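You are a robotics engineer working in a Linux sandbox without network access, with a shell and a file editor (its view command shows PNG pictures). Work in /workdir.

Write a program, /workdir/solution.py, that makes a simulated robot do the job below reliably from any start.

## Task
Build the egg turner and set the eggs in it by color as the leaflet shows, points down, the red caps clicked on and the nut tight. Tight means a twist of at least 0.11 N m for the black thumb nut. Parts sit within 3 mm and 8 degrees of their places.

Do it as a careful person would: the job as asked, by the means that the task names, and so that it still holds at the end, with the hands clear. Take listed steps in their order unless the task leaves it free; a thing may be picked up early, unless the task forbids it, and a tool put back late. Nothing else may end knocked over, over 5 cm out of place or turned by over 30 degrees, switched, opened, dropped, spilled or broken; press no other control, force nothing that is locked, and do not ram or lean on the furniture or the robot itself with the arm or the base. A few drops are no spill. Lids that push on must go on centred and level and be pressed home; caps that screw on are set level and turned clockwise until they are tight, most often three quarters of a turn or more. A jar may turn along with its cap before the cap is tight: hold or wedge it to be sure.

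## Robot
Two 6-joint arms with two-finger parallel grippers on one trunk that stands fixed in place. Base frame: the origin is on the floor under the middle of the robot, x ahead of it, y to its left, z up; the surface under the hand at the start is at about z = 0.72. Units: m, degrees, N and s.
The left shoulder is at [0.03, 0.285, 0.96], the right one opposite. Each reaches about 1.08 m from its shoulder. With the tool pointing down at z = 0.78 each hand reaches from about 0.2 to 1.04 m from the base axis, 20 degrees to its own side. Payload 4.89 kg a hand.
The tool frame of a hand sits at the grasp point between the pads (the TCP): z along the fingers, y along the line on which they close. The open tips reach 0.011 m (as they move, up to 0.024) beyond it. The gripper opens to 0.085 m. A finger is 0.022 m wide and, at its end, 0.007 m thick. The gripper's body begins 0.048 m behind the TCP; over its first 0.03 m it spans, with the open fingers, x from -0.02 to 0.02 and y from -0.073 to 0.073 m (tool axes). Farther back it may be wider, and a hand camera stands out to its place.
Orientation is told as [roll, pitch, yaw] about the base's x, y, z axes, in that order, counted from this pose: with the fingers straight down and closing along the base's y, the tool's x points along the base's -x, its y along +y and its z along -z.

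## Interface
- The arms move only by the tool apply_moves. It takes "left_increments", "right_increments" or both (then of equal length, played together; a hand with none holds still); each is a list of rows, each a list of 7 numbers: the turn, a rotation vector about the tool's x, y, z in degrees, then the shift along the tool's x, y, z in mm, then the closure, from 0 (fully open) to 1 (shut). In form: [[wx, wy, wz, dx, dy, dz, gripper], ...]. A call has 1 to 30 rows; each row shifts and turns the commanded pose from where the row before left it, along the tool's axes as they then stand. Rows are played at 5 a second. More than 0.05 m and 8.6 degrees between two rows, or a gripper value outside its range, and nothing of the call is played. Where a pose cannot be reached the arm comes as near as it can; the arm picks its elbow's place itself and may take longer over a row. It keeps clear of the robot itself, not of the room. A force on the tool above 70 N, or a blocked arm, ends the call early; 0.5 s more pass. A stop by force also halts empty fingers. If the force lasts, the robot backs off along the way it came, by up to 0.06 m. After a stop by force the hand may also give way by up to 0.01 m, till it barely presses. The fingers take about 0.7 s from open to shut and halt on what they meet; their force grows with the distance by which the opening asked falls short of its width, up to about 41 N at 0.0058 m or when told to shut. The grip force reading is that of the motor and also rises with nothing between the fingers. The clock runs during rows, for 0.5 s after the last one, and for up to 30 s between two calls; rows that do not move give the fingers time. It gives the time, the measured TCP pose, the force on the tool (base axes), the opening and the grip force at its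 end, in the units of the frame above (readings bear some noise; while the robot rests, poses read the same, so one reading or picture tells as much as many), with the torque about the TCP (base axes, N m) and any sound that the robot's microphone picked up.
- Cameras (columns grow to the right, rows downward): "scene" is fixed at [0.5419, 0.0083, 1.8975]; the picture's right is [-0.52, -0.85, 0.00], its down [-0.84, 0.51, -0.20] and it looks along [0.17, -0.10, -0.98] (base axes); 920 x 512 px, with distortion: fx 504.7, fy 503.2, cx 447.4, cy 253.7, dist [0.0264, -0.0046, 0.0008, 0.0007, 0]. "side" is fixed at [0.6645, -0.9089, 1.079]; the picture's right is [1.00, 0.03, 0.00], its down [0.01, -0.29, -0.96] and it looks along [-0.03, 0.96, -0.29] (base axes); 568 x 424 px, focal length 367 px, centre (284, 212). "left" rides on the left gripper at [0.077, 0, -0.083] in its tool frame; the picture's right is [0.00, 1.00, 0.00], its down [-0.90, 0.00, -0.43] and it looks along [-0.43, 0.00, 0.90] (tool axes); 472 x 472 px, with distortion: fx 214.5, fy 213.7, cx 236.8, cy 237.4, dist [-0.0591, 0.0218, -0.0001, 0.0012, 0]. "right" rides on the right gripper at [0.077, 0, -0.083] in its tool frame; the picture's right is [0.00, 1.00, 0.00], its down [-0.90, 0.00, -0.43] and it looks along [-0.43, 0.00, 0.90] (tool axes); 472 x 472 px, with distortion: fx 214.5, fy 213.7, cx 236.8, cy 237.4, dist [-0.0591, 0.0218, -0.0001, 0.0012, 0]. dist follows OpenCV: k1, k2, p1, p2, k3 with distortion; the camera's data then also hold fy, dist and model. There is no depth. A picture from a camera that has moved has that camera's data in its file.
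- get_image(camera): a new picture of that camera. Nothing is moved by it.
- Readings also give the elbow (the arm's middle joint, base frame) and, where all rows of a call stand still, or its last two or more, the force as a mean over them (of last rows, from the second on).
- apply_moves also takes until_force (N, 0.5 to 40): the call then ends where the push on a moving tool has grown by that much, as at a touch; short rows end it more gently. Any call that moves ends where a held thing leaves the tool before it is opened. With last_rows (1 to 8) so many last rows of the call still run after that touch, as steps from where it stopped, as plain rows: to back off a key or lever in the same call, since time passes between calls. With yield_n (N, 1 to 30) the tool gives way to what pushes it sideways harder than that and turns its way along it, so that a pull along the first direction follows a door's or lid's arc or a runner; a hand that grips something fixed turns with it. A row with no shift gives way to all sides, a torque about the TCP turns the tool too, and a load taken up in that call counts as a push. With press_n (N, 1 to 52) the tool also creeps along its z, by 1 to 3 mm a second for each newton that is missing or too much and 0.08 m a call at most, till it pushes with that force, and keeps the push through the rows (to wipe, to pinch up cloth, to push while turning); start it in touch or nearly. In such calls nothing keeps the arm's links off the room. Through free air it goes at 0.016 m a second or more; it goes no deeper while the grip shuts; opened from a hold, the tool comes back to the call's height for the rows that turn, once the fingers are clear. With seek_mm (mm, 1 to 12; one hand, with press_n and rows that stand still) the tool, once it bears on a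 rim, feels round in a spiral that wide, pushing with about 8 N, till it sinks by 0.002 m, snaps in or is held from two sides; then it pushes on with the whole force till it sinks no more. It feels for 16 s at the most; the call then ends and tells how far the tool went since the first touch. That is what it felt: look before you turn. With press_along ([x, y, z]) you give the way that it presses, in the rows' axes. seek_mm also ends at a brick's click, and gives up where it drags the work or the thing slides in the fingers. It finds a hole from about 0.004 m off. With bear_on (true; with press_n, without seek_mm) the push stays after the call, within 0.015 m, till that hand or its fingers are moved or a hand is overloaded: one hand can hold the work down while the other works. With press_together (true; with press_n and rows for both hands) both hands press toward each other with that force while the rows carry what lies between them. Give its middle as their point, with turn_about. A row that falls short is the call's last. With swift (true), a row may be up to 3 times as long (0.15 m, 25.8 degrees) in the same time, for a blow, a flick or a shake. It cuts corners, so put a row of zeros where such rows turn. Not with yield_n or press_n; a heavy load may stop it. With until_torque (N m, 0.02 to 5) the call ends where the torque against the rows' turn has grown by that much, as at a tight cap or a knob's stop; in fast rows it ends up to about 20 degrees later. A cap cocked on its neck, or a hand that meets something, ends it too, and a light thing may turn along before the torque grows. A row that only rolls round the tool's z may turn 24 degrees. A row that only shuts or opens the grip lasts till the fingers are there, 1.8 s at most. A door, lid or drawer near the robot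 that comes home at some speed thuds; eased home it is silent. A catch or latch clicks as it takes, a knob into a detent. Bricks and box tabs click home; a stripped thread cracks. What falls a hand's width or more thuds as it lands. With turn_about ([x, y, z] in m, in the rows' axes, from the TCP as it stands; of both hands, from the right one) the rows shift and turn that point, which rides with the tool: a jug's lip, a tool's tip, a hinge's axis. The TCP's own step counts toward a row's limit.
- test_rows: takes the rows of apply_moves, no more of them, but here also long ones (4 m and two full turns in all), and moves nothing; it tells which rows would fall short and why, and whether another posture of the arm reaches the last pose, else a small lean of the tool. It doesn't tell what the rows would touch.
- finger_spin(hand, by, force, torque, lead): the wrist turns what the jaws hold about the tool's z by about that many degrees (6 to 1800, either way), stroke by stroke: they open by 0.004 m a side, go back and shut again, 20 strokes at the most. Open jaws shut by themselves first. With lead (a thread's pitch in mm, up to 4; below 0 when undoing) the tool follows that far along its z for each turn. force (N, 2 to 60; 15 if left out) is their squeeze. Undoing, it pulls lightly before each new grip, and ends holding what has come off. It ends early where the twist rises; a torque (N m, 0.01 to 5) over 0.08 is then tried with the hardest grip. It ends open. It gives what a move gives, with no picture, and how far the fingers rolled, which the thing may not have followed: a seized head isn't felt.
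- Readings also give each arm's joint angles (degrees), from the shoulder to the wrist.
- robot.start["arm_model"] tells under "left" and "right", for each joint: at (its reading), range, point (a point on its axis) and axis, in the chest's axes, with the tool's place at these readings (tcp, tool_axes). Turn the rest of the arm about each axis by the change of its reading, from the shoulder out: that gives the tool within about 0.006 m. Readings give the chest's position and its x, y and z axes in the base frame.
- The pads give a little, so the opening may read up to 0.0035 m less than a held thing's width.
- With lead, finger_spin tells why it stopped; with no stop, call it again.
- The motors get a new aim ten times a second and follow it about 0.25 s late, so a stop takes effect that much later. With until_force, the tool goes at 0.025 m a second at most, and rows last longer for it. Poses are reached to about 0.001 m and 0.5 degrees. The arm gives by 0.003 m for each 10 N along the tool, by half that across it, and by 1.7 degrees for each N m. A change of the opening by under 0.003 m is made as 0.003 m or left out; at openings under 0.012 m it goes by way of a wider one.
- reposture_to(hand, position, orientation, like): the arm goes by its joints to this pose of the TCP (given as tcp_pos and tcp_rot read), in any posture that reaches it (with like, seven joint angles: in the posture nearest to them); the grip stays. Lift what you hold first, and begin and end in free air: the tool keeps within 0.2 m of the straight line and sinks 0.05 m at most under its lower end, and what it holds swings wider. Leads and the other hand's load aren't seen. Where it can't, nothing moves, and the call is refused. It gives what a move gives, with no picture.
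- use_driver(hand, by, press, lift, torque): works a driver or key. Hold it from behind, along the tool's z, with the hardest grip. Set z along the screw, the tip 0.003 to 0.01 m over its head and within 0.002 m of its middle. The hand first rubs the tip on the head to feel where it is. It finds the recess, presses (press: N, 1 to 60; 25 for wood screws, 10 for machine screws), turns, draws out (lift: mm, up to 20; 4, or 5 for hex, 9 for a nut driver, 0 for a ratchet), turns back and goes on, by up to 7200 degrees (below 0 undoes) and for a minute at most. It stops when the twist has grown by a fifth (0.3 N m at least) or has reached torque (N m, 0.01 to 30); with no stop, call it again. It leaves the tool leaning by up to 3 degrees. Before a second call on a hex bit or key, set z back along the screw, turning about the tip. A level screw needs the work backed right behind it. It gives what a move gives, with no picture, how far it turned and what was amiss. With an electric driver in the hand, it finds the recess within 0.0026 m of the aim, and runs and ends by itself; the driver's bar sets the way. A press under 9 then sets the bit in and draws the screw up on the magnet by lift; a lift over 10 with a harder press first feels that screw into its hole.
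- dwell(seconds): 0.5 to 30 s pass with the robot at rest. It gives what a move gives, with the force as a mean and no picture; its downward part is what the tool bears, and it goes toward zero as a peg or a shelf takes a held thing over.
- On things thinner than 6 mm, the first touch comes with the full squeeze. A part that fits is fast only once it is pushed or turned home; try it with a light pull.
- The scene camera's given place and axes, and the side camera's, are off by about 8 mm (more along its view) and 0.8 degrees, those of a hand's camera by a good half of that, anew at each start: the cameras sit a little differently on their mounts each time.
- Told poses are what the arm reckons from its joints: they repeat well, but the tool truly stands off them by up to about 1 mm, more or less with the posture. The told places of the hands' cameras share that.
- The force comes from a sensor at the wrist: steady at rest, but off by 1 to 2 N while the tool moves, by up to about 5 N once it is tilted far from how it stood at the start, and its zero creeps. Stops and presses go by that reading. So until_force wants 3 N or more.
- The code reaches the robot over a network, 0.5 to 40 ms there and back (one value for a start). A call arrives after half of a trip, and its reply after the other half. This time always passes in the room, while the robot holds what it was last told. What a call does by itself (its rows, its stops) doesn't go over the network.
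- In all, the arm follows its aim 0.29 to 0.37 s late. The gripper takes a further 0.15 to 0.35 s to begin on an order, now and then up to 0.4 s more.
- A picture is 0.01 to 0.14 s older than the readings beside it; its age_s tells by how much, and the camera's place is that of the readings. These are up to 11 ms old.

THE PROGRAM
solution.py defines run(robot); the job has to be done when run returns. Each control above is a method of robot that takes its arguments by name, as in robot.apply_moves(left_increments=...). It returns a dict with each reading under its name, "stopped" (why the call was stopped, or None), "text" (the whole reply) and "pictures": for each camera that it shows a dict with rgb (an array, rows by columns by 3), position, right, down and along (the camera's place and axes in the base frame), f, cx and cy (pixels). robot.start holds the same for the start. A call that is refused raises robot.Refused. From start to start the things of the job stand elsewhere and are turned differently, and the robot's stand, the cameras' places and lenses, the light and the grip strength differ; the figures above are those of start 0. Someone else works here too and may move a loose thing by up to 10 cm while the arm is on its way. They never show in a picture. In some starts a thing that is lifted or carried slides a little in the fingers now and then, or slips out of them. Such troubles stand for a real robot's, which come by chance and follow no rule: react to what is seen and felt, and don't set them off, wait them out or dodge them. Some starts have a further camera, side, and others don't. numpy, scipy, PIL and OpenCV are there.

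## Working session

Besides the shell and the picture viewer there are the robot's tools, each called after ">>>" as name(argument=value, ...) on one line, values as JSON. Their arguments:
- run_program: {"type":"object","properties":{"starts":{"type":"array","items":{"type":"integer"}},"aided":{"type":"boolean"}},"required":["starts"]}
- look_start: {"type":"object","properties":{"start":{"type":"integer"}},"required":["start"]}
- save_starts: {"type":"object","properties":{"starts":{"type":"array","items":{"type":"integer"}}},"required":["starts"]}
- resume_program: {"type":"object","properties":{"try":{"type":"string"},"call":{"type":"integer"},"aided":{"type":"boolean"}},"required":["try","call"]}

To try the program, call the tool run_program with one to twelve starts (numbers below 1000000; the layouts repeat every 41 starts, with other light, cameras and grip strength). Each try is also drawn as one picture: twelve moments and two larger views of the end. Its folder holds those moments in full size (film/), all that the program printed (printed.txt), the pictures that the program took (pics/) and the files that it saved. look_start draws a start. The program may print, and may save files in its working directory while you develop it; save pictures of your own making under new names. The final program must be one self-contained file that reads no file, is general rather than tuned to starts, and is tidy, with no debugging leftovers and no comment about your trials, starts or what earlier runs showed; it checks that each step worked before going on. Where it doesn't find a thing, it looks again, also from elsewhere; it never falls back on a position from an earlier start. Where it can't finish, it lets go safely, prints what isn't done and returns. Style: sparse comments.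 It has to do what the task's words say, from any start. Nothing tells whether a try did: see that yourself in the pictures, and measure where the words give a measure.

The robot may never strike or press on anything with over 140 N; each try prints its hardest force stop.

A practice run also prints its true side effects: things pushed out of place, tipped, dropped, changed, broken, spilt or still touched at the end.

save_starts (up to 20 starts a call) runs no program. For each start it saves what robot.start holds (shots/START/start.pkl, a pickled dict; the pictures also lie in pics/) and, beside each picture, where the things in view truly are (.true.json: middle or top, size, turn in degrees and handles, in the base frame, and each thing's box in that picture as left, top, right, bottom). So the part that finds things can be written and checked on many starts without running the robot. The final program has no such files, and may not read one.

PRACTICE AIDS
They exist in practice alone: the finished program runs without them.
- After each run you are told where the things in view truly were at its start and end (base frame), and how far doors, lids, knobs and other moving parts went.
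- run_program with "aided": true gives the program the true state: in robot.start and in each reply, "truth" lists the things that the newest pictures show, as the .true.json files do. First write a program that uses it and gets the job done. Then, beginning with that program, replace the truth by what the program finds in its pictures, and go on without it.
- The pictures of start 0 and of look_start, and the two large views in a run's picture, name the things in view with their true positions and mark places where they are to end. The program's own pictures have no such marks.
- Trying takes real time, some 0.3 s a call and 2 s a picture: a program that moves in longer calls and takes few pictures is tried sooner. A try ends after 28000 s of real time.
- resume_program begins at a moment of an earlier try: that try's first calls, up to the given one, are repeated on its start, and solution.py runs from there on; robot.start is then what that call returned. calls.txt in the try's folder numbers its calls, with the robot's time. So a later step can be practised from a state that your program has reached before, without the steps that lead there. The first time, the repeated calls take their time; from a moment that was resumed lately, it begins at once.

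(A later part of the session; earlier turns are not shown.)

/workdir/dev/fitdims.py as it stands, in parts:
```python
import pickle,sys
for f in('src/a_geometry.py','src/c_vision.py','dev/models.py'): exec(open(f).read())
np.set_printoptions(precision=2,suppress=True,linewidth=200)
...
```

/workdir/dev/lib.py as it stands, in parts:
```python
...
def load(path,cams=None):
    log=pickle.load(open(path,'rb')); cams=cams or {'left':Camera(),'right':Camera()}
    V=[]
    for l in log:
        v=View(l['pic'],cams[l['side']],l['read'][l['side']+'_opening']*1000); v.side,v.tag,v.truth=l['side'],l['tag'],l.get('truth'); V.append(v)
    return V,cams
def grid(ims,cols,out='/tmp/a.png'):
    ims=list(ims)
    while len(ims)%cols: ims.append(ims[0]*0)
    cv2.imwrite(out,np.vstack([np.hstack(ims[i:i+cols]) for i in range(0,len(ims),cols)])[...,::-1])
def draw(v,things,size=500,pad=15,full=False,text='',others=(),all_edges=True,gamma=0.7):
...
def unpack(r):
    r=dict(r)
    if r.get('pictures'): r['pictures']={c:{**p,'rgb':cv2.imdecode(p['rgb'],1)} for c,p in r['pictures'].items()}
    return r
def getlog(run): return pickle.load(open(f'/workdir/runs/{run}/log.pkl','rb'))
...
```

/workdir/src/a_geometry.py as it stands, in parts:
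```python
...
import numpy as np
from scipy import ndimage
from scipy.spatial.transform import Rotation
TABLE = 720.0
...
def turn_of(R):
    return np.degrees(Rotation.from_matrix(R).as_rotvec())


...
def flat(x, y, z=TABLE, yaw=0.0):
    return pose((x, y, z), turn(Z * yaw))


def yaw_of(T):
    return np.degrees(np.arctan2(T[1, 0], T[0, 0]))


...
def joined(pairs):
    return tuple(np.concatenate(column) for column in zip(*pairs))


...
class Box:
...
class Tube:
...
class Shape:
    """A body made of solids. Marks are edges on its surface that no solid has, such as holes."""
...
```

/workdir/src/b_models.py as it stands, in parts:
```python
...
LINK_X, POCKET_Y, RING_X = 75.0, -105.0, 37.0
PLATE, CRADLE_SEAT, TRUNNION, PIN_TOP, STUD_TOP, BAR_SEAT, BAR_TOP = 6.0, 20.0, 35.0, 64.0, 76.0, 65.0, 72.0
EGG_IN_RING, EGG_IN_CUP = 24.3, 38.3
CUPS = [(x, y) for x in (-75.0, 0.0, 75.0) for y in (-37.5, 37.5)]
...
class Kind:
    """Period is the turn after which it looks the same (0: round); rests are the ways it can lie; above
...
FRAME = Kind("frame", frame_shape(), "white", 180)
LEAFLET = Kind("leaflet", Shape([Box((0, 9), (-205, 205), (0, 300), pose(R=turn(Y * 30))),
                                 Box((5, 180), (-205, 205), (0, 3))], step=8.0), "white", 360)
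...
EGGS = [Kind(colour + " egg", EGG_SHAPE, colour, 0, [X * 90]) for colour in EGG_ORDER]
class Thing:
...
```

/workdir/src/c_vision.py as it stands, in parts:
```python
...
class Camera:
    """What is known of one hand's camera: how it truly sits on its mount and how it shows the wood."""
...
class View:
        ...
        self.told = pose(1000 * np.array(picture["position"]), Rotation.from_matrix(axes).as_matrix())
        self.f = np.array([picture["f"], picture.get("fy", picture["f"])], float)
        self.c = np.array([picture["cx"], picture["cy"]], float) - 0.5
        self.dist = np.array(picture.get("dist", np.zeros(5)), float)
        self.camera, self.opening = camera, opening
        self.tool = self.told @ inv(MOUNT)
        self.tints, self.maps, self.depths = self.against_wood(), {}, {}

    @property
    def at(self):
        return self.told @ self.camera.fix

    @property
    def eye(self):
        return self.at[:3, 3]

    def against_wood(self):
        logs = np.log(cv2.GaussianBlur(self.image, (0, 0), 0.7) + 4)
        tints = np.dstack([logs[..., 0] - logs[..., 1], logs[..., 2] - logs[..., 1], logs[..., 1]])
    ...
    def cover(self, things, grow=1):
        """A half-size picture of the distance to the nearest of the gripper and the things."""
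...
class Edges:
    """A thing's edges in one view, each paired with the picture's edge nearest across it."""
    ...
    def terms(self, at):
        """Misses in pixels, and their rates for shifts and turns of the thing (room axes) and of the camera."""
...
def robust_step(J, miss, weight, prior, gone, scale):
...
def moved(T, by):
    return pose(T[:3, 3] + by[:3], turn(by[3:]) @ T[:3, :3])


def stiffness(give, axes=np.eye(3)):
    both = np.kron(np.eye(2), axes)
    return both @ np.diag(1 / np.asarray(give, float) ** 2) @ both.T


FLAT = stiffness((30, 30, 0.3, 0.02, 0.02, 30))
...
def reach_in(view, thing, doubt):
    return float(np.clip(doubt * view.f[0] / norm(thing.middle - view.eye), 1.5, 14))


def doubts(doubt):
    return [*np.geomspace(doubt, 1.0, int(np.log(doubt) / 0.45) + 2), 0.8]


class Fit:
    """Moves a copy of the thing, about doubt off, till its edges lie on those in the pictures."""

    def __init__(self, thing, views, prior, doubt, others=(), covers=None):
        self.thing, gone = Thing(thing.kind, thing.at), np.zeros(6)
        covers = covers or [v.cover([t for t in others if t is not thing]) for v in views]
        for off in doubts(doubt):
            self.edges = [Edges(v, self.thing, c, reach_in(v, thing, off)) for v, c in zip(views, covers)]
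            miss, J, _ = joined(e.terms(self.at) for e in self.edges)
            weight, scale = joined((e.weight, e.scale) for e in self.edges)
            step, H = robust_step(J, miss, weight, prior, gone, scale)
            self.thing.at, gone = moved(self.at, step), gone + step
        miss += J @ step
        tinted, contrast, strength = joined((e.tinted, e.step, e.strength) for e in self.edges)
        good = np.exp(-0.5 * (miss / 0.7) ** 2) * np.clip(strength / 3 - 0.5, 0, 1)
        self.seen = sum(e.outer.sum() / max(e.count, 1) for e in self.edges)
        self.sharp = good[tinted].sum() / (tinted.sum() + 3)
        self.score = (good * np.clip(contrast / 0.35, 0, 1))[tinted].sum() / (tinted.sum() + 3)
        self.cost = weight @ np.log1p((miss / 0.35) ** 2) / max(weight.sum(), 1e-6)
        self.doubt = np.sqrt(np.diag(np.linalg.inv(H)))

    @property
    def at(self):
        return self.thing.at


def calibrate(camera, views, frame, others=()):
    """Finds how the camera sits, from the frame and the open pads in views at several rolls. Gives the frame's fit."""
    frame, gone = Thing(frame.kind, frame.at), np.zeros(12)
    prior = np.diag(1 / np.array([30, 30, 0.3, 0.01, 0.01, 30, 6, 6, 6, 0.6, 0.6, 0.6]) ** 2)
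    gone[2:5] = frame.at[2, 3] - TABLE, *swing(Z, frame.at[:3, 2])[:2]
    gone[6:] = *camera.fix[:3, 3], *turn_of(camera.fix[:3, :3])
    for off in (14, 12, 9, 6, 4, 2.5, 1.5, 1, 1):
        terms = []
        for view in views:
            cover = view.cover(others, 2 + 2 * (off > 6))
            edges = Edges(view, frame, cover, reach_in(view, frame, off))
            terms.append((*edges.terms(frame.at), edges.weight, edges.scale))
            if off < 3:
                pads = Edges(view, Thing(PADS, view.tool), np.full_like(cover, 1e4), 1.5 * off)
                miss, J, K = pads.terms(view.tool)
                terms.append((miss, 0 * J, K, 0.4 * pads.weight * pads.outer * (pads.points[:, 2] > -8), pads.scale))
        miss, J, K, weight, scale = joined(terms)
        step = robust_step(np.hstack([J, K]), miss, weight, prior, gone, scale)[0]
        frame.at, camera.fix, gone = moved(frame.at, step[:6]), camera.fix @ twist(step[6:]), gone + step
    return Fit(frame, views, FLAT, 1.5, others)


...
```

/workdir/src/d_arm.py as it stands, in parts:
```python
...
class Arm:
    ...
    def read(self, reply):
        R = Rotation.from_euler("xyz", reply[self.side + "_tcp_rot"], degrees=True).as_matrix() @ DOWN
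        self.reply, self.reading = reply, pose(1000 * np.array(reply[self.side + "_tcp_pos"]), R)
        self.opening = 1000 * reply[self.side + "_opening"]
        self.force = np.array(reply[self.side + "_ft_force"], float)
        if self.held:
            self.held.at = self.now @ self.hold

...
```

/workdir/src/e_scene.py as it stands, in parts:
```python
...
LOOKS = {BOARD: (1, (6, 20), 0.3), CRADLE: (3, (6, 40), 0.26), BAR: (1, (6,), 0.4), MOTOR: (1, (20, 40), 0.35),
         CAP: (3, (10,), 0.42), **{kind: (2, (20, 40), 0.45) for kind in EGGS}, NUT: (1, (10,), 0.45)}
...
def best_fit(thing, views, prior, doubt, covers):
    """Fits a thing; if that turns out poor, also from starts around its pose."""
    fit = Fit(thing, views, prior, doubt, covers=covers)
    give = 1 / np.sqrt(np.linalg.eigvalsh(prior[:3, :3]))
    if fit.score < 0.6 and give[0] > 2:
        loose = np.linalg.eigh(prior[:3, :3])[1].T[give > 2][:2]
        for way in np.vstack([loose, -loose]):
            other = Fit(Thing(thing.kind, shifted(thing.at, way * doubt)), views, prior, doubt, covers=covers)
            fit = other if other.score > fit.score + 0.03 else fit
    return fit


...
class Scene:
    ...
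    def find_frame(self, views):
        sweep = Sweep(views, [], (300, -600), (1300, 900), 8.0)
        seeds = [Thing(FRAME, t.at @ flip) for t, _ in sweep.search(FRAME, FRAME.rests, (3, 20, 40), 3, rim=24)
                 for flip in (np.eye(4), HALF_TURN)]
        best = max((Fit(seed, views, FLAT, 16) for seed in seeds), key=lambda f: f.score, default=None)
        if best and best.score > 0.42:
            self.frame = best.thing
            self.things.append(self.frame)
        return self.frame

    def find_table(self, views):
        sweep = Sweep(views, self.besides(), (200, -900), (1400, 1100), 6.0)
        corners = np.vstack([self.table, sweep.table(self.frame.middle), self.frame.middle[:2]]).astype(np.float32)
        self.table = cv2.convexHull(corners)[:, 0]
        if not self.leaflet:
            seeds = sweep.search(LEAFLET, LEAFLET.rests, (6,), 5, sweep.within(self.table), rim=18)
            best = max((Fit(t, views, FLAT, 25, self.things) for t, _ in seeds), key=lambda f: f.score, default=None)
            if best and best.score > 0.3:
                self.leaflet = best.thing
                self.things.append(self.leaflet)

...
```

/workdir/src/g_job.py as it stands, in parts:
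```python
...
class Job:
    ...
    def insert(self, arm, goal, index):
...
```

```bash
cd /workdir; python3 - <<'E'
import re
p='src/c_vision.py'; s=open(p).read()
old=s[s.index("class Fit:"):s.index("    @property\n    def at(self):\n        return self.thing.at")]
new='''class Fit:
    """Moves a copy of the thing, about doubt off, till its edges lie on those in the pictures. Blur makes outlines
    swell or shrink a little, which is fitted along."""

    def __init__(self, thing, views, prior, doubt, covers):
        self.thing, gone = Thing(thing.kind, thing.at), np.zeros(7)
        prior = linalg.block_diag(prior, 1 / 0.2 ** 2)
        for off in doubts(doubt):
            self.edges = [Edges(v, self.thing, c, reach_in(v, thing, off)) for v, c in zip(views, covers)]
            miss, J, _ = joined(e.terms(self.at) for e in self.edges)
            weight, scale, outer = joined((e.weight, e.scale, e.outer) for e in self.edges)
            miss, J = miss + gone[6] * outer, np.c_[J, outer]
            step, H = robust_step(J, miss, weight, prior, gone, scale)
            self.thing.at, gone = moved(self.at, step[:6]), gone + step
        miss += J @ step
        tinted, contrast, strength = joined((e.tinted, e.step, e.strength) for e in self.edges)
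        good = np.exp(-0.5 * (miss / 0.7) ** 2) * np.clip(strength / 3 - 0.5, 0, 1)
        self.seen = sum(e.outer.sum() / max(e.count, 1) for e in self.edges)
        self.sharp = good[tinted].sum() / (tinted.sum() + 3)
        self.score = (good * np.clip(contrast / 0.35, 0, 1))[tinted].sum() / (tinted.sum() + 3)
        self.cost = weight @ np.log1p((miss / 0.35) ** 2) / max(weight.sum(), 1e-6)
        self.swell = gone[6]

'''
s=s.replace(old,new).replace("return Fit(frame, views, FLAT, 1.5, others)","return Fit(frame, views, FLAT, 1.5, [view.cover(others) for view in views])")
open(p,'w').write(s)
p='src/a_geometry.py'; s=open(p).read(); s=s.replace("from scipy import ndimage","from scipy import linalg, ndimage"); open(p,'w').write(s)
p='src/e_scene.py'; s=open(p).read(); s=s.replace("covers=covers","covers").replace("Fit(seed, views, FLAT, 16)","Fit(seed, views, FLAT, 16, sweep.covers)").replace("Fit(t, views, FLAT, 25, self.things)","Fit(t, views, FLAT, 25, sweep.covers)"); open(p,'w').write(s)
p='src/b_models.py'; s=open(p).read()
s=s.replace("PLATE, CRADLE_SEAT, TRUNNION, PIN_TOP, STUD_TOP, BAR_SEAT, BAR_TOP = 6.0, 20.0, 35.0, 64.0, 76.0, 65.0, 72.0","MOTOR_SEAT, CRADLE_SEAT, TRUNNION, PIN_TOP, STUD_TOP, BAR_SEAT, BAR_TOP = 8.0, 20.0, 35.0, 64.0, 76.0, 66.0, 74.0").replace("EGG_IN_RING, EGG_IN_CUP = 24.3, 38.3","EGG_IN_RING, EGG_IN_CUP = 22.6, 38.3")
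open(p,'w').write(s)
E
cat > dev/h2.py <<'E'
import sys; sys.path.insert(0,'/workdir/dev'); from lib import *
KN={k.name:k for k in [FRAME,LEAFLET,*LOOKS]}
for run in ('008_start0','008_start21'):
    log=getlog(run)
    for d in pickle.load(open(f'/tmp/hold_{run}.pkl','rb')):
        cam=Camera(); cam.fix,cam.wood=d['fix'],d['wood']
        v=View(unpack(log['calls'][d['call']-1][2])['pictures'][d['side']],cam,d['opening'])
        t=Thing(KN[d['kind']],d['tool']@d['hold0']); R=d['tool'][:3,:3]
        cov=[v.cover([Thing(KN[n],at) for n,at in d['others']])]
        out=f"{d['call']:3} {d['kind'][:9]:9}"
        egg=t.kind in EGGS
        for give,doubt in (((0.2,0.15,0.1,0.1,0.1,0.1),1.5),((1.5,0.15,1.5,.2,8,.2),4),((0.6,0.15,0.6,.2,5,.2),4)):
            f=best_fit(t,[v],stiffness(give,R),doubt,cov)
            dp=R.T@(f.thing.middle-t.middle); dr=R.T@turn_of(f.at[:3,:3]@t.at[:3,:3].T)
            out+=f' | sh {f.sharp:.2f} c {f.cost:.2f} sw {f.swell:5.2f} x{dp[0]:5.1f} y{dp[1]:5.1f} z{dp[2]:5.1f} r{dr[1]:5.1f}'
        print(out)
E
python3 dev/h2.py
```

```text
 27 cradle    | sh 0.76 c 1.01 sw -0.12 x -0.4 y  0.1 z -0.0 r  0.0 | sh 0.76 c 0.90 sw -0.11 x -0.5 y  0.0 z -0.1 r -0.2 | sh 0.76 c 0.92 sw -0.11 x -0.5 y  0.0 z -0.1 r -0.2
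 29 cradle    | sh 0.76 c 0.95 sw -0.21 x -0.4 y  0.1 z -0.0 r  0.0 | sh 0.77 c 0.90 sw -0.20 x -0.4 y  0.0 z -0.0 r -0.2 | sh 0.77 c 0.91 sw -0.21 x -0.4 y  0.0 z -0.0 r -0.2
 31 cradle    | sh 0.77 c 0.90 sw -0.22 x -0.4 y  0.1 z -0.0 r  0.0 | sh 0.77 c 0.88 sw -0.21 x -0.4 y  0.0 z -0.0 r -0.2 | sh 0.77 c 0.87 sw -0.22 x -0.4 y  0.1 z -0.0 r -0.2
 46 cradle    | sh 0.81 c 0.89 sw -0.10 x -0.1 y  0.1 z -0.0 r -0.0 | sh 0.82 c 0.84 sw -0.10 x -0.1 y  0.1 z -0.1 r -0.2 | sh 0.81 c 0.84 sw -0.10 x -0.1 y  0.1 z -0.1 r -0.2
 48 cradle    | sh 0.80 c 0.84 sw -0.22 x -0.0 y  0.1 z  0.0 r  0.0 | sh 0.79 c 0.83 sw -0.21 x -0.0 y  0.1 z  0.0 r -0.0 | sh 0.79 c 0.83 sw -0.21 x -0.0 y  0.1 z  0.0 r -0.0
 50 cradle    | sh 0.80 c 0.89 sw -0.18 x -0.0 y  0.0 z  0.0 r  0.0 | sh 0.81 c 0.85 sw -0.18 x -0.0 y  0.0 z  0.0 r -0.0 | sh 0.81 c 0.85 sw -0.18 x -0.0 y  0.0 z  0.0 r -0.0
 65 cradle    | sh 0.77 c 0.96 sw -0.13 x -0.3 y  0.1 z -0.1 r  0.0 | sh 0.79 c 0.85 sw -0.13 x -0.3 y  0.1 z -0.3 r -0.2 | sh 0.80 c 0.86 sw -0.12 x -0.3 y  0.1 z -0.3 r -0.1
 67 cradle    | sh 0.72 c 1.12 sw -0.21 x -0.3 y  0.1 z -0.0 r  0.0 | sh 0.72 c 1.05 sw -0.24 x -0.3 y  0.1 z -0.2 r -0.1 | sh 0.72 c 1.06 sw -0.24 x -0.3 y  0.1 z -0.2 r -0.1
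 69 cradle    | sh 0.75 c 1.02 sw -0.22 x -0.3 y  0.0 z -0.0 r  0.0 | sh 0.76 c 0.97 sw -0.24 x -0.3 y  0.0 z -0.2 r -0.0 | sh 0.76 c 0.98 sw -0.25 x -0.3 y  0.0 z -0.2 r -0.0
 85 motor     | sh 0.60 c 1.29 sw -0.29 x -0.4 y  0.1 z -0.0 r  0.0 | sh 0.69 c 1.05 sw -0.16 x  0.9 y  0.1 z  1.1 r -4.6 | sh 0.66 c 1.03 sw -0.26 x  1.2 y  0.2 z -0.3 r -3.6
 87 motor     | sh 0.56 c 1.60 sw -0.11 x -0.2 y  0.0 z -0.0 r  0.0 | sh 0.70 c 1.35 sw -0.13 x  0.8 y  0.1 z  0.9 r -3.9 | sh 0.57 c 1.46 sw -0.16 x  0.4 y  0.1 z -0.1 r -1.4
 89 motor     | sh 0.55 c 1.59 sw  0.03 x  0.2 y  0.1 z  0.0 r -0.0 | sh 0.72 c 1.10 sw -0.13 x  0.9 y  0.1 z  1.6 r -2.5 | sh 0.63 c 1.43 sw -0.15 x  1.7 y  0.1 z  0.1 r -2.7
 96 motor     | sh 0.63 c 1.47 sw -0.14 x -0.2 y  0.1 z -0.0 r  0.0 | sh 0.62 c 1.27 sw -0.05 x  0.4 y  0.1 z  1.7 r  1.9 | sh 0.55 c 1.44 sw -0.02 x  0.7 y  0.1 z  1.2 r  1.4
123 link bar  | sh 0.89 c 0.60 sw -0.01 x  0.0 y  0.0 z -0.0 r -0.0 | sh 0.91 c 0.58 sw -0.04 x -0.3 y  0.1 z  0.8 r  1.0 | sh 0.89 c 0.61 sw -0.08 x -0.2 y  0.1 z  0.5 r  1.0
125 link bar  | sh 0.82 c 0.78 sw -0.22 x  0.1 y  0.0 z -0.0 r -0.0 | sh 0.84 c 0.77 sw -0.23 x  0.2 y  0.0 z -0.1 r -0.1 | sh 0.83 c 0.76 sw -0.23 x  0.2 y  0.0 z -0.1 r -0.1
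127 link bar  | sh 0.83 c 0.77 sw -0.20 x  0.1 y  0.1 z -0.0 r -0.0 | sh 0.85 c 0.70 sw -0.23 x  0.3 y  0.0 z -0.2 r -0.2 | sh 0.85 c 0.70 sw -0.22 x  0.3 y  0.0 z -0.1 r -0.2
143 cap       | sh 0.80 c 0.74 sw -0.03 x  0.2 y -0.0 z  0.0 r -0.0 | sh 0.86 c 0.56 sw -0.05 x  0.0 y -0.0 z  0.5 r -0.3 | sh 0.86 c 0.58 sw -0.06 x  0.2 y -0.0 z  0.2 r -0.5
145 cap       | sh 0.70 c 0.99 sw -0.02 x  0.1 y  0.0 z  0.0 r -0.0 | sh 0.81 c 0.78 sw -0.07 x -0.1 y  0.0 z  0.7 r  0.5 | sh 0.79 c 0.81 sw -0.07 x  0.2 y -0.0 z  0.2 r -0.1
147 cap       | sh 0.75 c 0.84 sw -0.04 x  0.2 y  0.0 z  0.0 r -0.0 | sh 0.83 c 0.62 sw -0.06 x -0.1 y  0.0 z  0.7 r  0.1 | sh 0.82 c 0.65 sw -0.08 x  0.2 y  0.0 z  0.2 r -0.3
163 cap       | sh 0.81 c 0.66 sw  0.00 x  0.1 y  0.0 z  0.0 r -0.0 | sh 0.88 c 0.57 sw -0.03 x -0.0 y  0.0 z  0.5 r  0.8 | sh 0.87 c 0.57 sw -0.03 x  0.1 y  0.0 z  0.2 r  0.3
165 cap       | sh 0.85 c 0.62 sw -0.04 x  0.1 y  0.0 z  0.0 r -0.0 | sh 0.89 c 0.51 sw -0.05 x -0.1 y  0.0 z  0.5 r  0.4 | sh 0.89 c 0.54 sw -0.06 x  0.1 y  0.0 z  0.2 r  0.1
167 cap       | sh 0.85 c 0.60 sw -0.02 x  0.1 y  0.0 z  0.0 r -0.0 | sh 0.89 c 0.51 sw -0.03 x -0.0 y  0.0 z  0.4 r  0.4 | sh 0.88 c 0.52 sw -0.04 x  0.1 y  0.0 z  0.2 r  0.0
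183 cap       | sh 0.49 c 1.41 sw  0.05 x  0.2 y -0.0 z  0.0 r -0.0 | sh 0.80 c 0.60 sw -0.03 x  0.4 y  0.0 z  0.6 r  0.1 | sh 0.76 c 0.66 sw -0.01 x  0.5 y  0.0 z  0.2 r -1.0
185 cap       | sh 0.56 c 1.32 sw  0.04 x  0.2 y -0.0 z  0.0 r -0.0 | sh 0.86 c 0.53 sw -0.05 x  0.2 y  0.0 z  0.8 r  0.9 | sh 0.83 c 0.62 sw -0.03 x  0.4 y  0.0 z  0.3 r -0.3
187 cap       | sh 0.57 c 1.31 sw  0.03 x  0.2 y -0.0 z  0.0 r -0.0 | sh 0.85 c 0.68 sw -0.07 x  0.2 y  0.0 z  1.0 r  1.0 | sh 0.83 c 0.80 sw -0.05 x  0.5 y  0.0 z  0.3 r -0.7
203 thumb nut | sh 0.59 c 1.29 sw  0.01 x  0.3 y  0.0 z  0.0 r -0.0 | sh 0.87 c 0.62 sw -0.15 x -0.1 y -0.0 z  1.4 r  2.4 | sh 0.83 c 0.77 sw -0.18 x  0.3 y  0.0 z  0.6 r  1.5
205 thumb nut | sh 0.50 c 1.30 sw  0.04 x  0.2 y -0.0 z  0.0 r -0.0 | sh 0.82 c 0.75 sw -0.01 x  0.0 y  0.0 z  1.0 r  8.2 | sh 0.78 c 0.95 sw -0.18 x  0.3 y  0.0 z  0.7 r  2.4
207 thumb nut | sh 0.53 c 1.32 sw  0.02 x  0.2 y -0.0 z  0.0 r -0.0 | sh 0.82 c 0.74 sw -0.03 x -0.0 y  0.0 z  1.1 r  8.0 | sh 0.75 c 1.00 sw -0.16 x  0.3 y -0.0 z  0.6 r  1.8
222 white egg | sh 0.83 c 0.55 sw  0.02 x  0.1 y -0.0 z  0.0 r  0.0 | sh 0.85 c 0.43 sw -0.02 x -0.0 y -0.0 z  0.3 r  1.8 | sh 0.85 c 0.45 sw -0.03 x  0.1 y -0.0 z  0.1 r  1.3
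224 white egg | sh 0.83 c 0.57 sw  0.01 x  0.0 y -0.0 z  0.0 r  0.0 | sh 0.85 c 0.51 sw -0.01 x  0.0 y -0.0 z  0.1 r  1.2 | sh 0.84 c 0.52 sw -0.01 x  0.1 y -0.0 z  0.1 r  0.9
226 white egg | sh 0.85 c 0.42 sw  0.01 x  0.0 y -0.0 z  0.0 r  0.0 | sh 0.87 c 0.38 sw -0.01 x  0.0 y -0.0 z  0.2 r  1.2 | sh 0.87 c 0.38 sw -0.01 x  0.1 y -0.0 z  0.1 r  0.8
241 blue egg  | sh 0.82 c 0.31 sw -0.02 x  0.2 y -0.0 z  0.0 r  0.0 | sh 0.83 c 0.20 sw -0.03 x -0.0 y -0.0 z  0.5 r  1.4 | sh 0.83 c 0.23 sw -0.04 x  0.1 y -0.0 z  0.2 r  0.8
243 blue egg  | sh 0.86 c 0.41 sw -0.03 x  0.1 y -0.0 z  0.0 r  0.0 | sh 0.88 c 0.30 sw -0.03 x -0.1 y -0.0 z  0.4 r  1.0 | sh 0.88 c 0.32 sw -0.04 x  0.1 y -0.0 z  0.2 r  0.5
245 blue egg  | sh 0.90 c 0.31 sw -0.03 x  0.1 y -0.0 z  0.0 r -0.0 | sh 0.92 c 0.20 sw -0.03 x  0.0 y -0.1 z  0.4 r  0.7 | sh 0.92 c 0.21 sw -0.04 x  0.1 y -0.1 z  0.2 r  0.4
260 brown egg | sh 0.60 c 1.36 sw  0.05 x -0.2 y  0.0 z -0.0 r  0.0 | sh 0.75 c 0.72 sw -0.01 x -0.5 y -0.0 z -0.2 r  1.8 | sh 0.76 c 0.73 sw -0.00 x -0.4 y  0.0 z -0.3 r  1.6
262 brown egg | sh 0.67 c 1.04 sw  0.02 x -0.2 y  0.0 z -0.0 r  0.0 | sh 0.74 c 0.73 sw -0.02 x -0.6 y  0.0 z  0.1 r  1.6 | sh 0.75 c 0.77 sw -0.02 x -0.3 y  0.0 z -0.2 r  1.0
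264 brown egg | sh 0.70 c 0.90 sw -0.04 x -0.1 y  0.1 z -0.0 r -0.0 | sh 0.74 c 0.76 sw -0.01 x -0.4 y  0.0 z -0.0 r  1.5 | sh 0.74 c 0.78 sw -0.01 x -0.3 y  0.0 z -0.2 r  1.0
279 white egg | sh 0.85 c 0.47 sw  0.02 x -0.0 y  0.0 z -0.0 r  0.0 | sh 0.86 c 0.42 sw -0.02 x -0.2 y -0.0 z  0.2 r  1.4 | sh 0.86 c 0.43 sw -0.02 x -0.0 y -0.0 z  0.0 r  0.9
281 white egg | sh 0.90 c 0.27 sw  0.01 x -0.0 y  0.0 z -0.0 r  0.0 | sh 0.90 c 0.23 sw -0.01 x -0.1 y  0.0 z  0.2 r  1.0 | sh 0.90 c 0.24 sw -0.02 x -0.0 y  0.0 z  0.0 r  0.7
283 white egg | sh 0.88 c 0.31 sw  0.01 x -0.0 y  0.0 z -0.0 r  0.0 | sh 0.88 c 0.27 sw -0.01 x -0.1 y  0.0 z  0.1 r  1.1 | sh 0.89 c 0.27 sw -0.01 x -0.1 y  0.0 z  0.0 r  0.8
298 blue egg  | sh 0.76 c 0.79 sw  0.03 x  0.1 y -0.0 z  0.0 r  0.0 | sh 0.83 c 0.44 sw -0.04 x -0.1 y -0.0 z  0.6 r  3.6 | sh 0.82 c 0.51 sw -0.05 x  0.1 y -0.0 z  0.2 r  2.6
300 blue egg  | sh 0.79 c 0.86 sw  0.01 x  0.1 y -0.0 z  0.0 r  0.0 | sh 0.85 c 0.56 sw -0.04 x -0.1 y -0.0 z  0.5 r  3.1 | sh 0.84 c 0.62 sw -0.04 x  0.1 y -0.0 z  0.2 r  2.2
302 blue egg  | sh 0.81 c 0.83 sw  0.04 x  0.1 y -0.0 z  0.0 r  0.0 | sh 0.86 c 0.48 sw -0.03 x  0.0 y -0.1 z  0.4 r  2.8 | sh 0.86 c 0.54 sw -0.02 x  0.2 y -0.0 z  0.2 r  2.2
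304 blue egg  | sh 0.79 c 0.77 sw  0.03 x  0.1 y -0.0 z  0.0 r  0.0 | sh 0.83 c 0.50 sw -0.02 x  0.1 y -0.0 z  0.4 r  2.2 | sh 0.81 c 0.53 sw -0.02 x  0.2 y -0.0 z  0.2 r  1.8
319 brown egg | sh 0.89 c 0.33 sw  0.02 x -0.1 y -0.0 z -0.0 r  0.0 | sh 0.91 c 0.21 sw -0.03 x -0.3 y -0.0 z  0.3 r  1.7 | sh 0.90 c 0.24 sw -0.04 x -0.1 y -0.0 z  0.0 r  1.1
321 brown egg | sh 0.83 c 0.48 sw -0.01 x -0.1 y  0.0 z -0.0 r  0.0 | sh 0.84 c 0.36 sw -0.03 x -0.4 y -0.0 z  0.3 r  1.4 | sh 0.84 c 0.40 sw -0.04 x -0.2 y -0.0 z  0.0 r  0.8
323 brown egg | sh 0.84 c 0.45 sw -0.03 x -0.1 y  0.0 z -0.0 r  0.0 | sh 0.84 c 0.39 sw -0.03 x -0.4 y  0.0 z  0.3 r  1.1 | sh 0.84 c 0.43 sw -0.05 x -0.2 y  0.0 z -0.0 r  0.4
 27 cradle    | sh 0.74 c 0.93 sw -0.17 x  0.1 y  0.0 z  0.0 r  0.0 | sh 0.78 c 0.87 sw -0.14 x  0.1 y  0.1 z  0.1 r  0.2 | sh 0.78 c 0.88 sw -0.14 x  0.1 y  0.1 z  0.1 r  0.2
 29 cradle    | sh 0.73 c 1.00 sw -0.18 x  0.1 y  0.0 z  0.0 r  0.0 | sh 0.79 c 0.89 sw -0.21 x  0.1 y  0.0 z  0.2 r  0.3 | sh 0.78 c 0.89 sw -0.20 x  0.1 y  0.0 z  0.2 r  0.3
 31 cradle    | sh 0.75 c 0.95 sw -0.19 x  0.1 y  0.0 z  0.1 r  0.0 | sh 0.80 c 0.84 sw -0.20 x  0.1 y  0.0 z  0.2 r  0.3 | sh 0.80 c 0.84 sw -0.20 x  0.1 y  0.0 z  0.2 r  0.3
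 47 cradle    | sh 0.77 c 0.89 sw -0.09 x  0.3 y -0.1 z -0.0 r -0.0 | sh 0.81 c 0.79 sw -0.11 x  0.4 y -0.1 z -0.1 r -0.0 | sh 0.81 c 0.79 sw -0.11 x  0.4 y -0.1 z -0.1 r -0.1
 49 cradle    | sh 0.69 c 1.19 sw -0.24 x  0.4 y  0.0 z  0.0 r -0.1 | sh 0.76 c 1.03 sw -0.19 x  0.7 y -0.0 z -0.1 r -0.7 | sh 0.76 c 1.03 sw -0.18 x  0.7 y -0.0 z -0.1 r -0.8
 51 cradle    | sh 0.35 c 1.71 sw  0.01 x  0.3 y  0.1 z  0.0 r -0.0 | sh 0.79 c 0.84 sw -0.28 x  4.0 y -0.0 z -0.5 r -7.3 | sh 0.79 c 0.86 sw -0.26 x  4.0 y -0.0 z -0.4 r -7.3
 53 cradle    | sh 0.30 c 1.62 sw -0.09 x  0.1 y -0.0 z  0.0 r -0.0 | sh 0.76 c 0.67 sw -0.27 x  7.0 y -0.0 z -1.1 r-13.6 | sh 0.70 c 0.86 sw -0.27 x  6.3 y -0.0 z -0.4 r-12.6
 60 cradle    | sh 0.38 c 1.66 sw  0.09 x  0.2 y  0.1 z -0.0 r -0.0 | sh 0.43 c 1.35 sw -0.05 x -0.9 y -0.0 z -2.9 r  0.1 | sh 0.40 c 1.38 sw -0.06 x -2.6 y -0.0 z -0.6 r  3.4
 62 cradle    | sh 0.36 c 1.62 sw  0.12 x  0.2 y  0.0 z -0.0 r -0.0 | sh 0.41 c 1.63 sw  0.04 x  0.2 y  0.1 z -3.0 r  0.1 | sh 0.40 c 1.57 sw  0.10 x -0.3 y  0.0 z -0.7 r  1.1
 69 cradle    | sh 0.27 c 1.36 sw  0.06 x  0.0 y  0.0 z  0.0 r  0.0 | sh 0.30 c 1.59 sw  0.00 x  1.3 y  0.1 z -2.1 r  3.3 | sh 0.33 c 1.39 sw  0.05 x  1.7 y  0.0 z  0.1 r -0.6
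 71 cradle    | sh 0.31 c 1.39 sw  0.02 x  0.1 y -0.0 z  0.0 r -0.0 | sh 0.35 c 1.32 sw  0.01 x  2.2 y  0.0 z  2.6 r  1.9 | sh 0.32 c 1.87 sw  0.07 x  1.7 y -0.0 z  0.2 r -0.2
 73 cradle    | sh 0.25 c 1.64 sw  0.05 x -0.1 y -0.0 z -0.0 r  0.0 | sh 0.35 c 1.47 sw -0.02 x  2.4 y  0.1 z  3.4 r  2.6 | sh 0.29 c 1.62 sw  0.04 x  1.7 y -0.0 z  0.2 r -0.3
```

```bash
cd /workdir; cat > dev/h3.py <<'E'
import sys; sys.path.insert(0,'/workdir/dev'); from lib import *
KN={k.name:k for k in [FRAME,LEAFLET,*LOOKS]}
log=getlog('008_start0'); ims=[]
for d in pickle.load(open(f'/tmp/hold_008_start0.pkl','rb')):
    if d['call'] in (85,89,203,205,143,185):
        cam=Camera(); cam.fix,cam.wood=d['fix'],d['wood']
        v=View(unpack(log['calls'][d['call']-1][2])['pictures'][d['side']],cam,d['opening'])
        t=Thing(KN[d['kind']],d['tool']@d['hold0'])
        ims.append(draw(v,[t],size=480,gamma=0.45,text=str(d['call'])))
grid(ims,3)
E
python3 dev/h3.py
```

```text
(no output)
```

View /tmp/a.png

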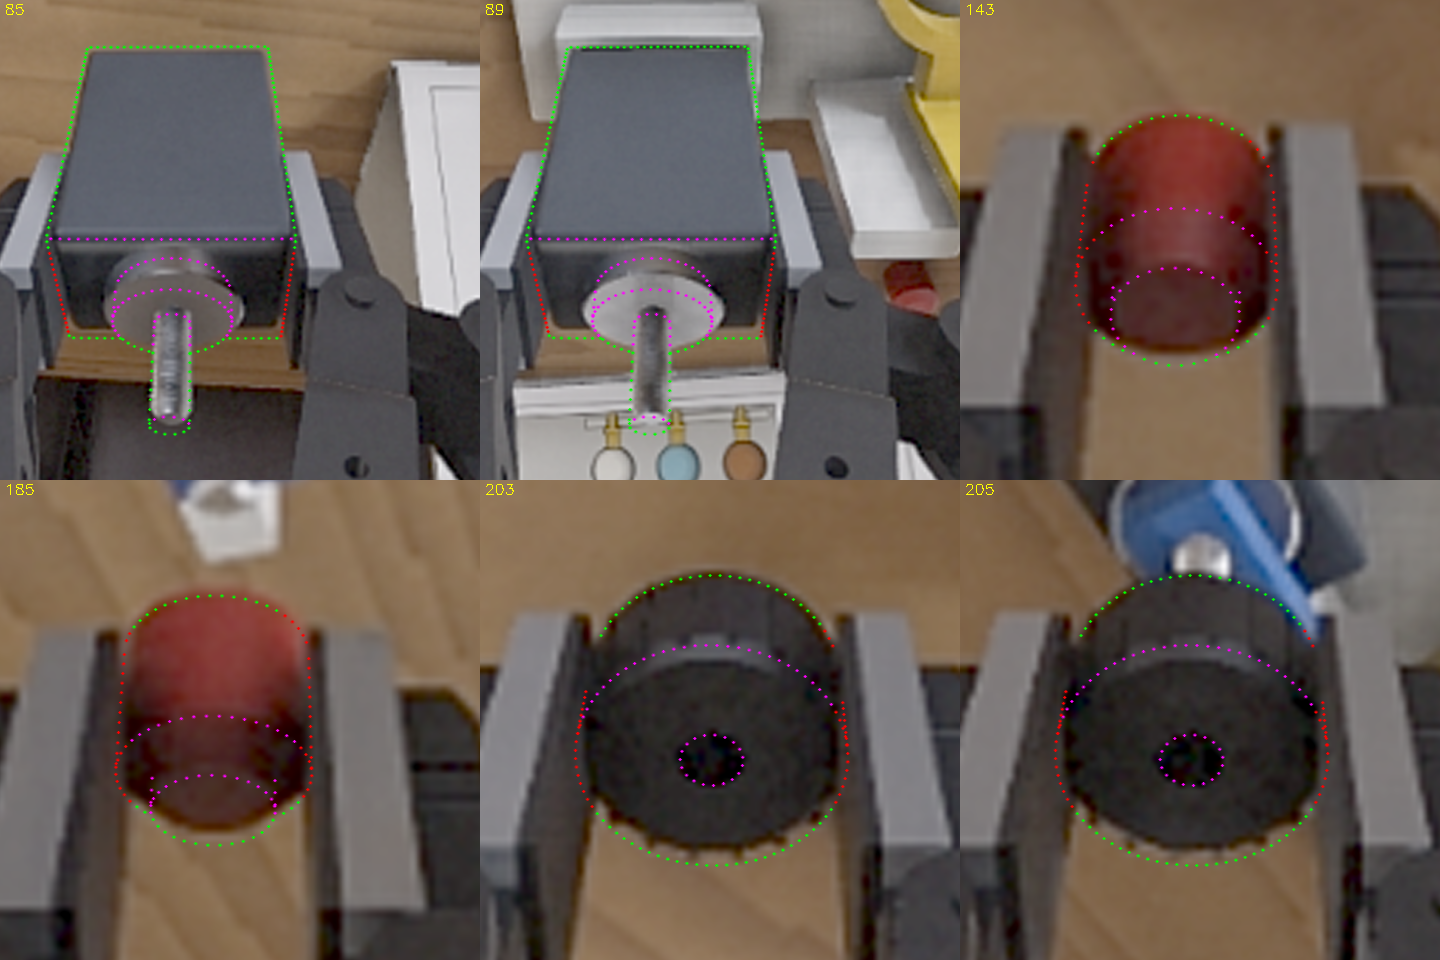

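```bash
cd /workdir; cat > dev/h4.py <<'E'
import sys; sys.path.insert(0,'/workdir/dev'); from lib import *
from scipy.optimize import least_squares
KN={k.name:k for k in [FRAME,LEAFLET,*LOOKS]}
log=getlog('008_start0')
def cases(name,hover):
    out=[]
    for d in pickle.load(open(f'/tmp/hold_008_start0.pkl','rb')):
        if d['kind']==name:
            cam=Camera(); cam.fix,cam.wood=d['fix'],d['wood']
            v=View(unpack(log['calls'][d['call']-1][2])['pictures'][d['side']],cam,d['opening'])
            out.append((v,d['tool']@d['hold0'],stiffness((2,0.3,0.05,.05,.05,.05),d['tool'][:3,:3])))
            if d['call'] in hover:
                v=View(unpack(log['calls'][hover[d['call']]-1][2])['pictures'][d['side']],cam,50)
                at=d['tool']@d['hold0']; at=flat(at[0,3],at[1,3],TABLE,yaw_of(at)); out.append((v,at,FLAT))
    return out
V,cams=load('/workdir/runs/004_start0/log.pkl')
def run(name,make,p0,C,extra):
    K=KN[name]; p=np.array(p0,float); names=list(make.__code__.co_varnames[:len(p0)])
    def total(p,refit=True):
        k=Kind(name,make(*p),K.colour,K.period,steel=K.steel); c=[]
        for i,(v,at,prior) in enumerate(C):
            f=Fit(Thing(k,at),[v],prior,2.0,[v.cover([])]); c.append(f.cost)
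        return np.mean(c),c
    best=total(p)[0]; print(name,best)
    for stepsize in (0.6,0.3):
        for _ in range(2):
            for i in range(len(p)):
                for s in (1,-1):
                    while True:
                        q=p.copy(); q[i]+=s*stepsize; c=total(q)[0]
                        if c<best-1e-3: p,best=q,c
                        else: break
    print(dict(zip(names,p.round(2))),best,np.round(total(p)[1],2))
def motor(hx,hy,z0,z1,r,z2,z3): return Shape([Box((-hx,hx),(-hy,hy),(z0,z1)),Tube(r,(z1,z2),rims=(z2,)),Tube(3,(z2,z3),rims=(z3,))],step=1.5)
def nut(r,z0,z1,r2,z2): return Shape([Tube(r,(z0,z1),rims=(z0,)),Tube(r2,(z1,z2),bore=3,rims=(z2,))],step=1.0)
def cap(r,z0,z1,r2,z2): return Shape([Tube(r,(z0,z1)),Tube(r2,(z1,z2),rims=(z2,))],step=1.0)
run('motor',motor,[19.7,14.7,0.3,52,11,58,75],cases('motor',{85:80}),0)
run('thumb nut',nut,[12.7,0.3,12,11.7,13.5],cases('thumb nut',{203:198}),0)
run('cap',cap,[7.8,0.2,12.3,5,15.6],cases('cap',{143:138,163:158,183:178}),0)
E
time python3 dev/h4.py
```

```text
motor 1.2091779908669533
{'hx': np.float64(19.4), 'hy': np.float64(14.1), 'z0': np.float64(-0.3), 'z1': np.float64(51.7), 'r': np.float64(11.3), 'z2': np.float64(57.4), 'z3': np.float64(75.9)} 0.9197837213303973 [0.94 0.58 1.2  0.92 0.96]
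thumb nut 0.7950572589188066
{'r': np.float64(13.3), 'z0': np.float64(-1.2), 'z1': np.float64(15.6), 'r2': np.float64(11.7), 'z2': np.float64(13.5)} 0.1400842654097491 [0.04 0.06 0.2  0.25]
cap 0.7081755700427627
{'r': np.float64(7.8), 'z0': np.float64(-0.4), 'z1': np.float64(12.6), 'r2': np.float64(4.7), 'z2': np.float64(15.6)} 0.47443355792552694 [0.45 0.63 0.61 0.49 0.47 0.35 0.48 0.47 0.48 0.47 0.41 0.37]
real	0m11.885s
user	0m11.404s
sys	0m0.624s
```

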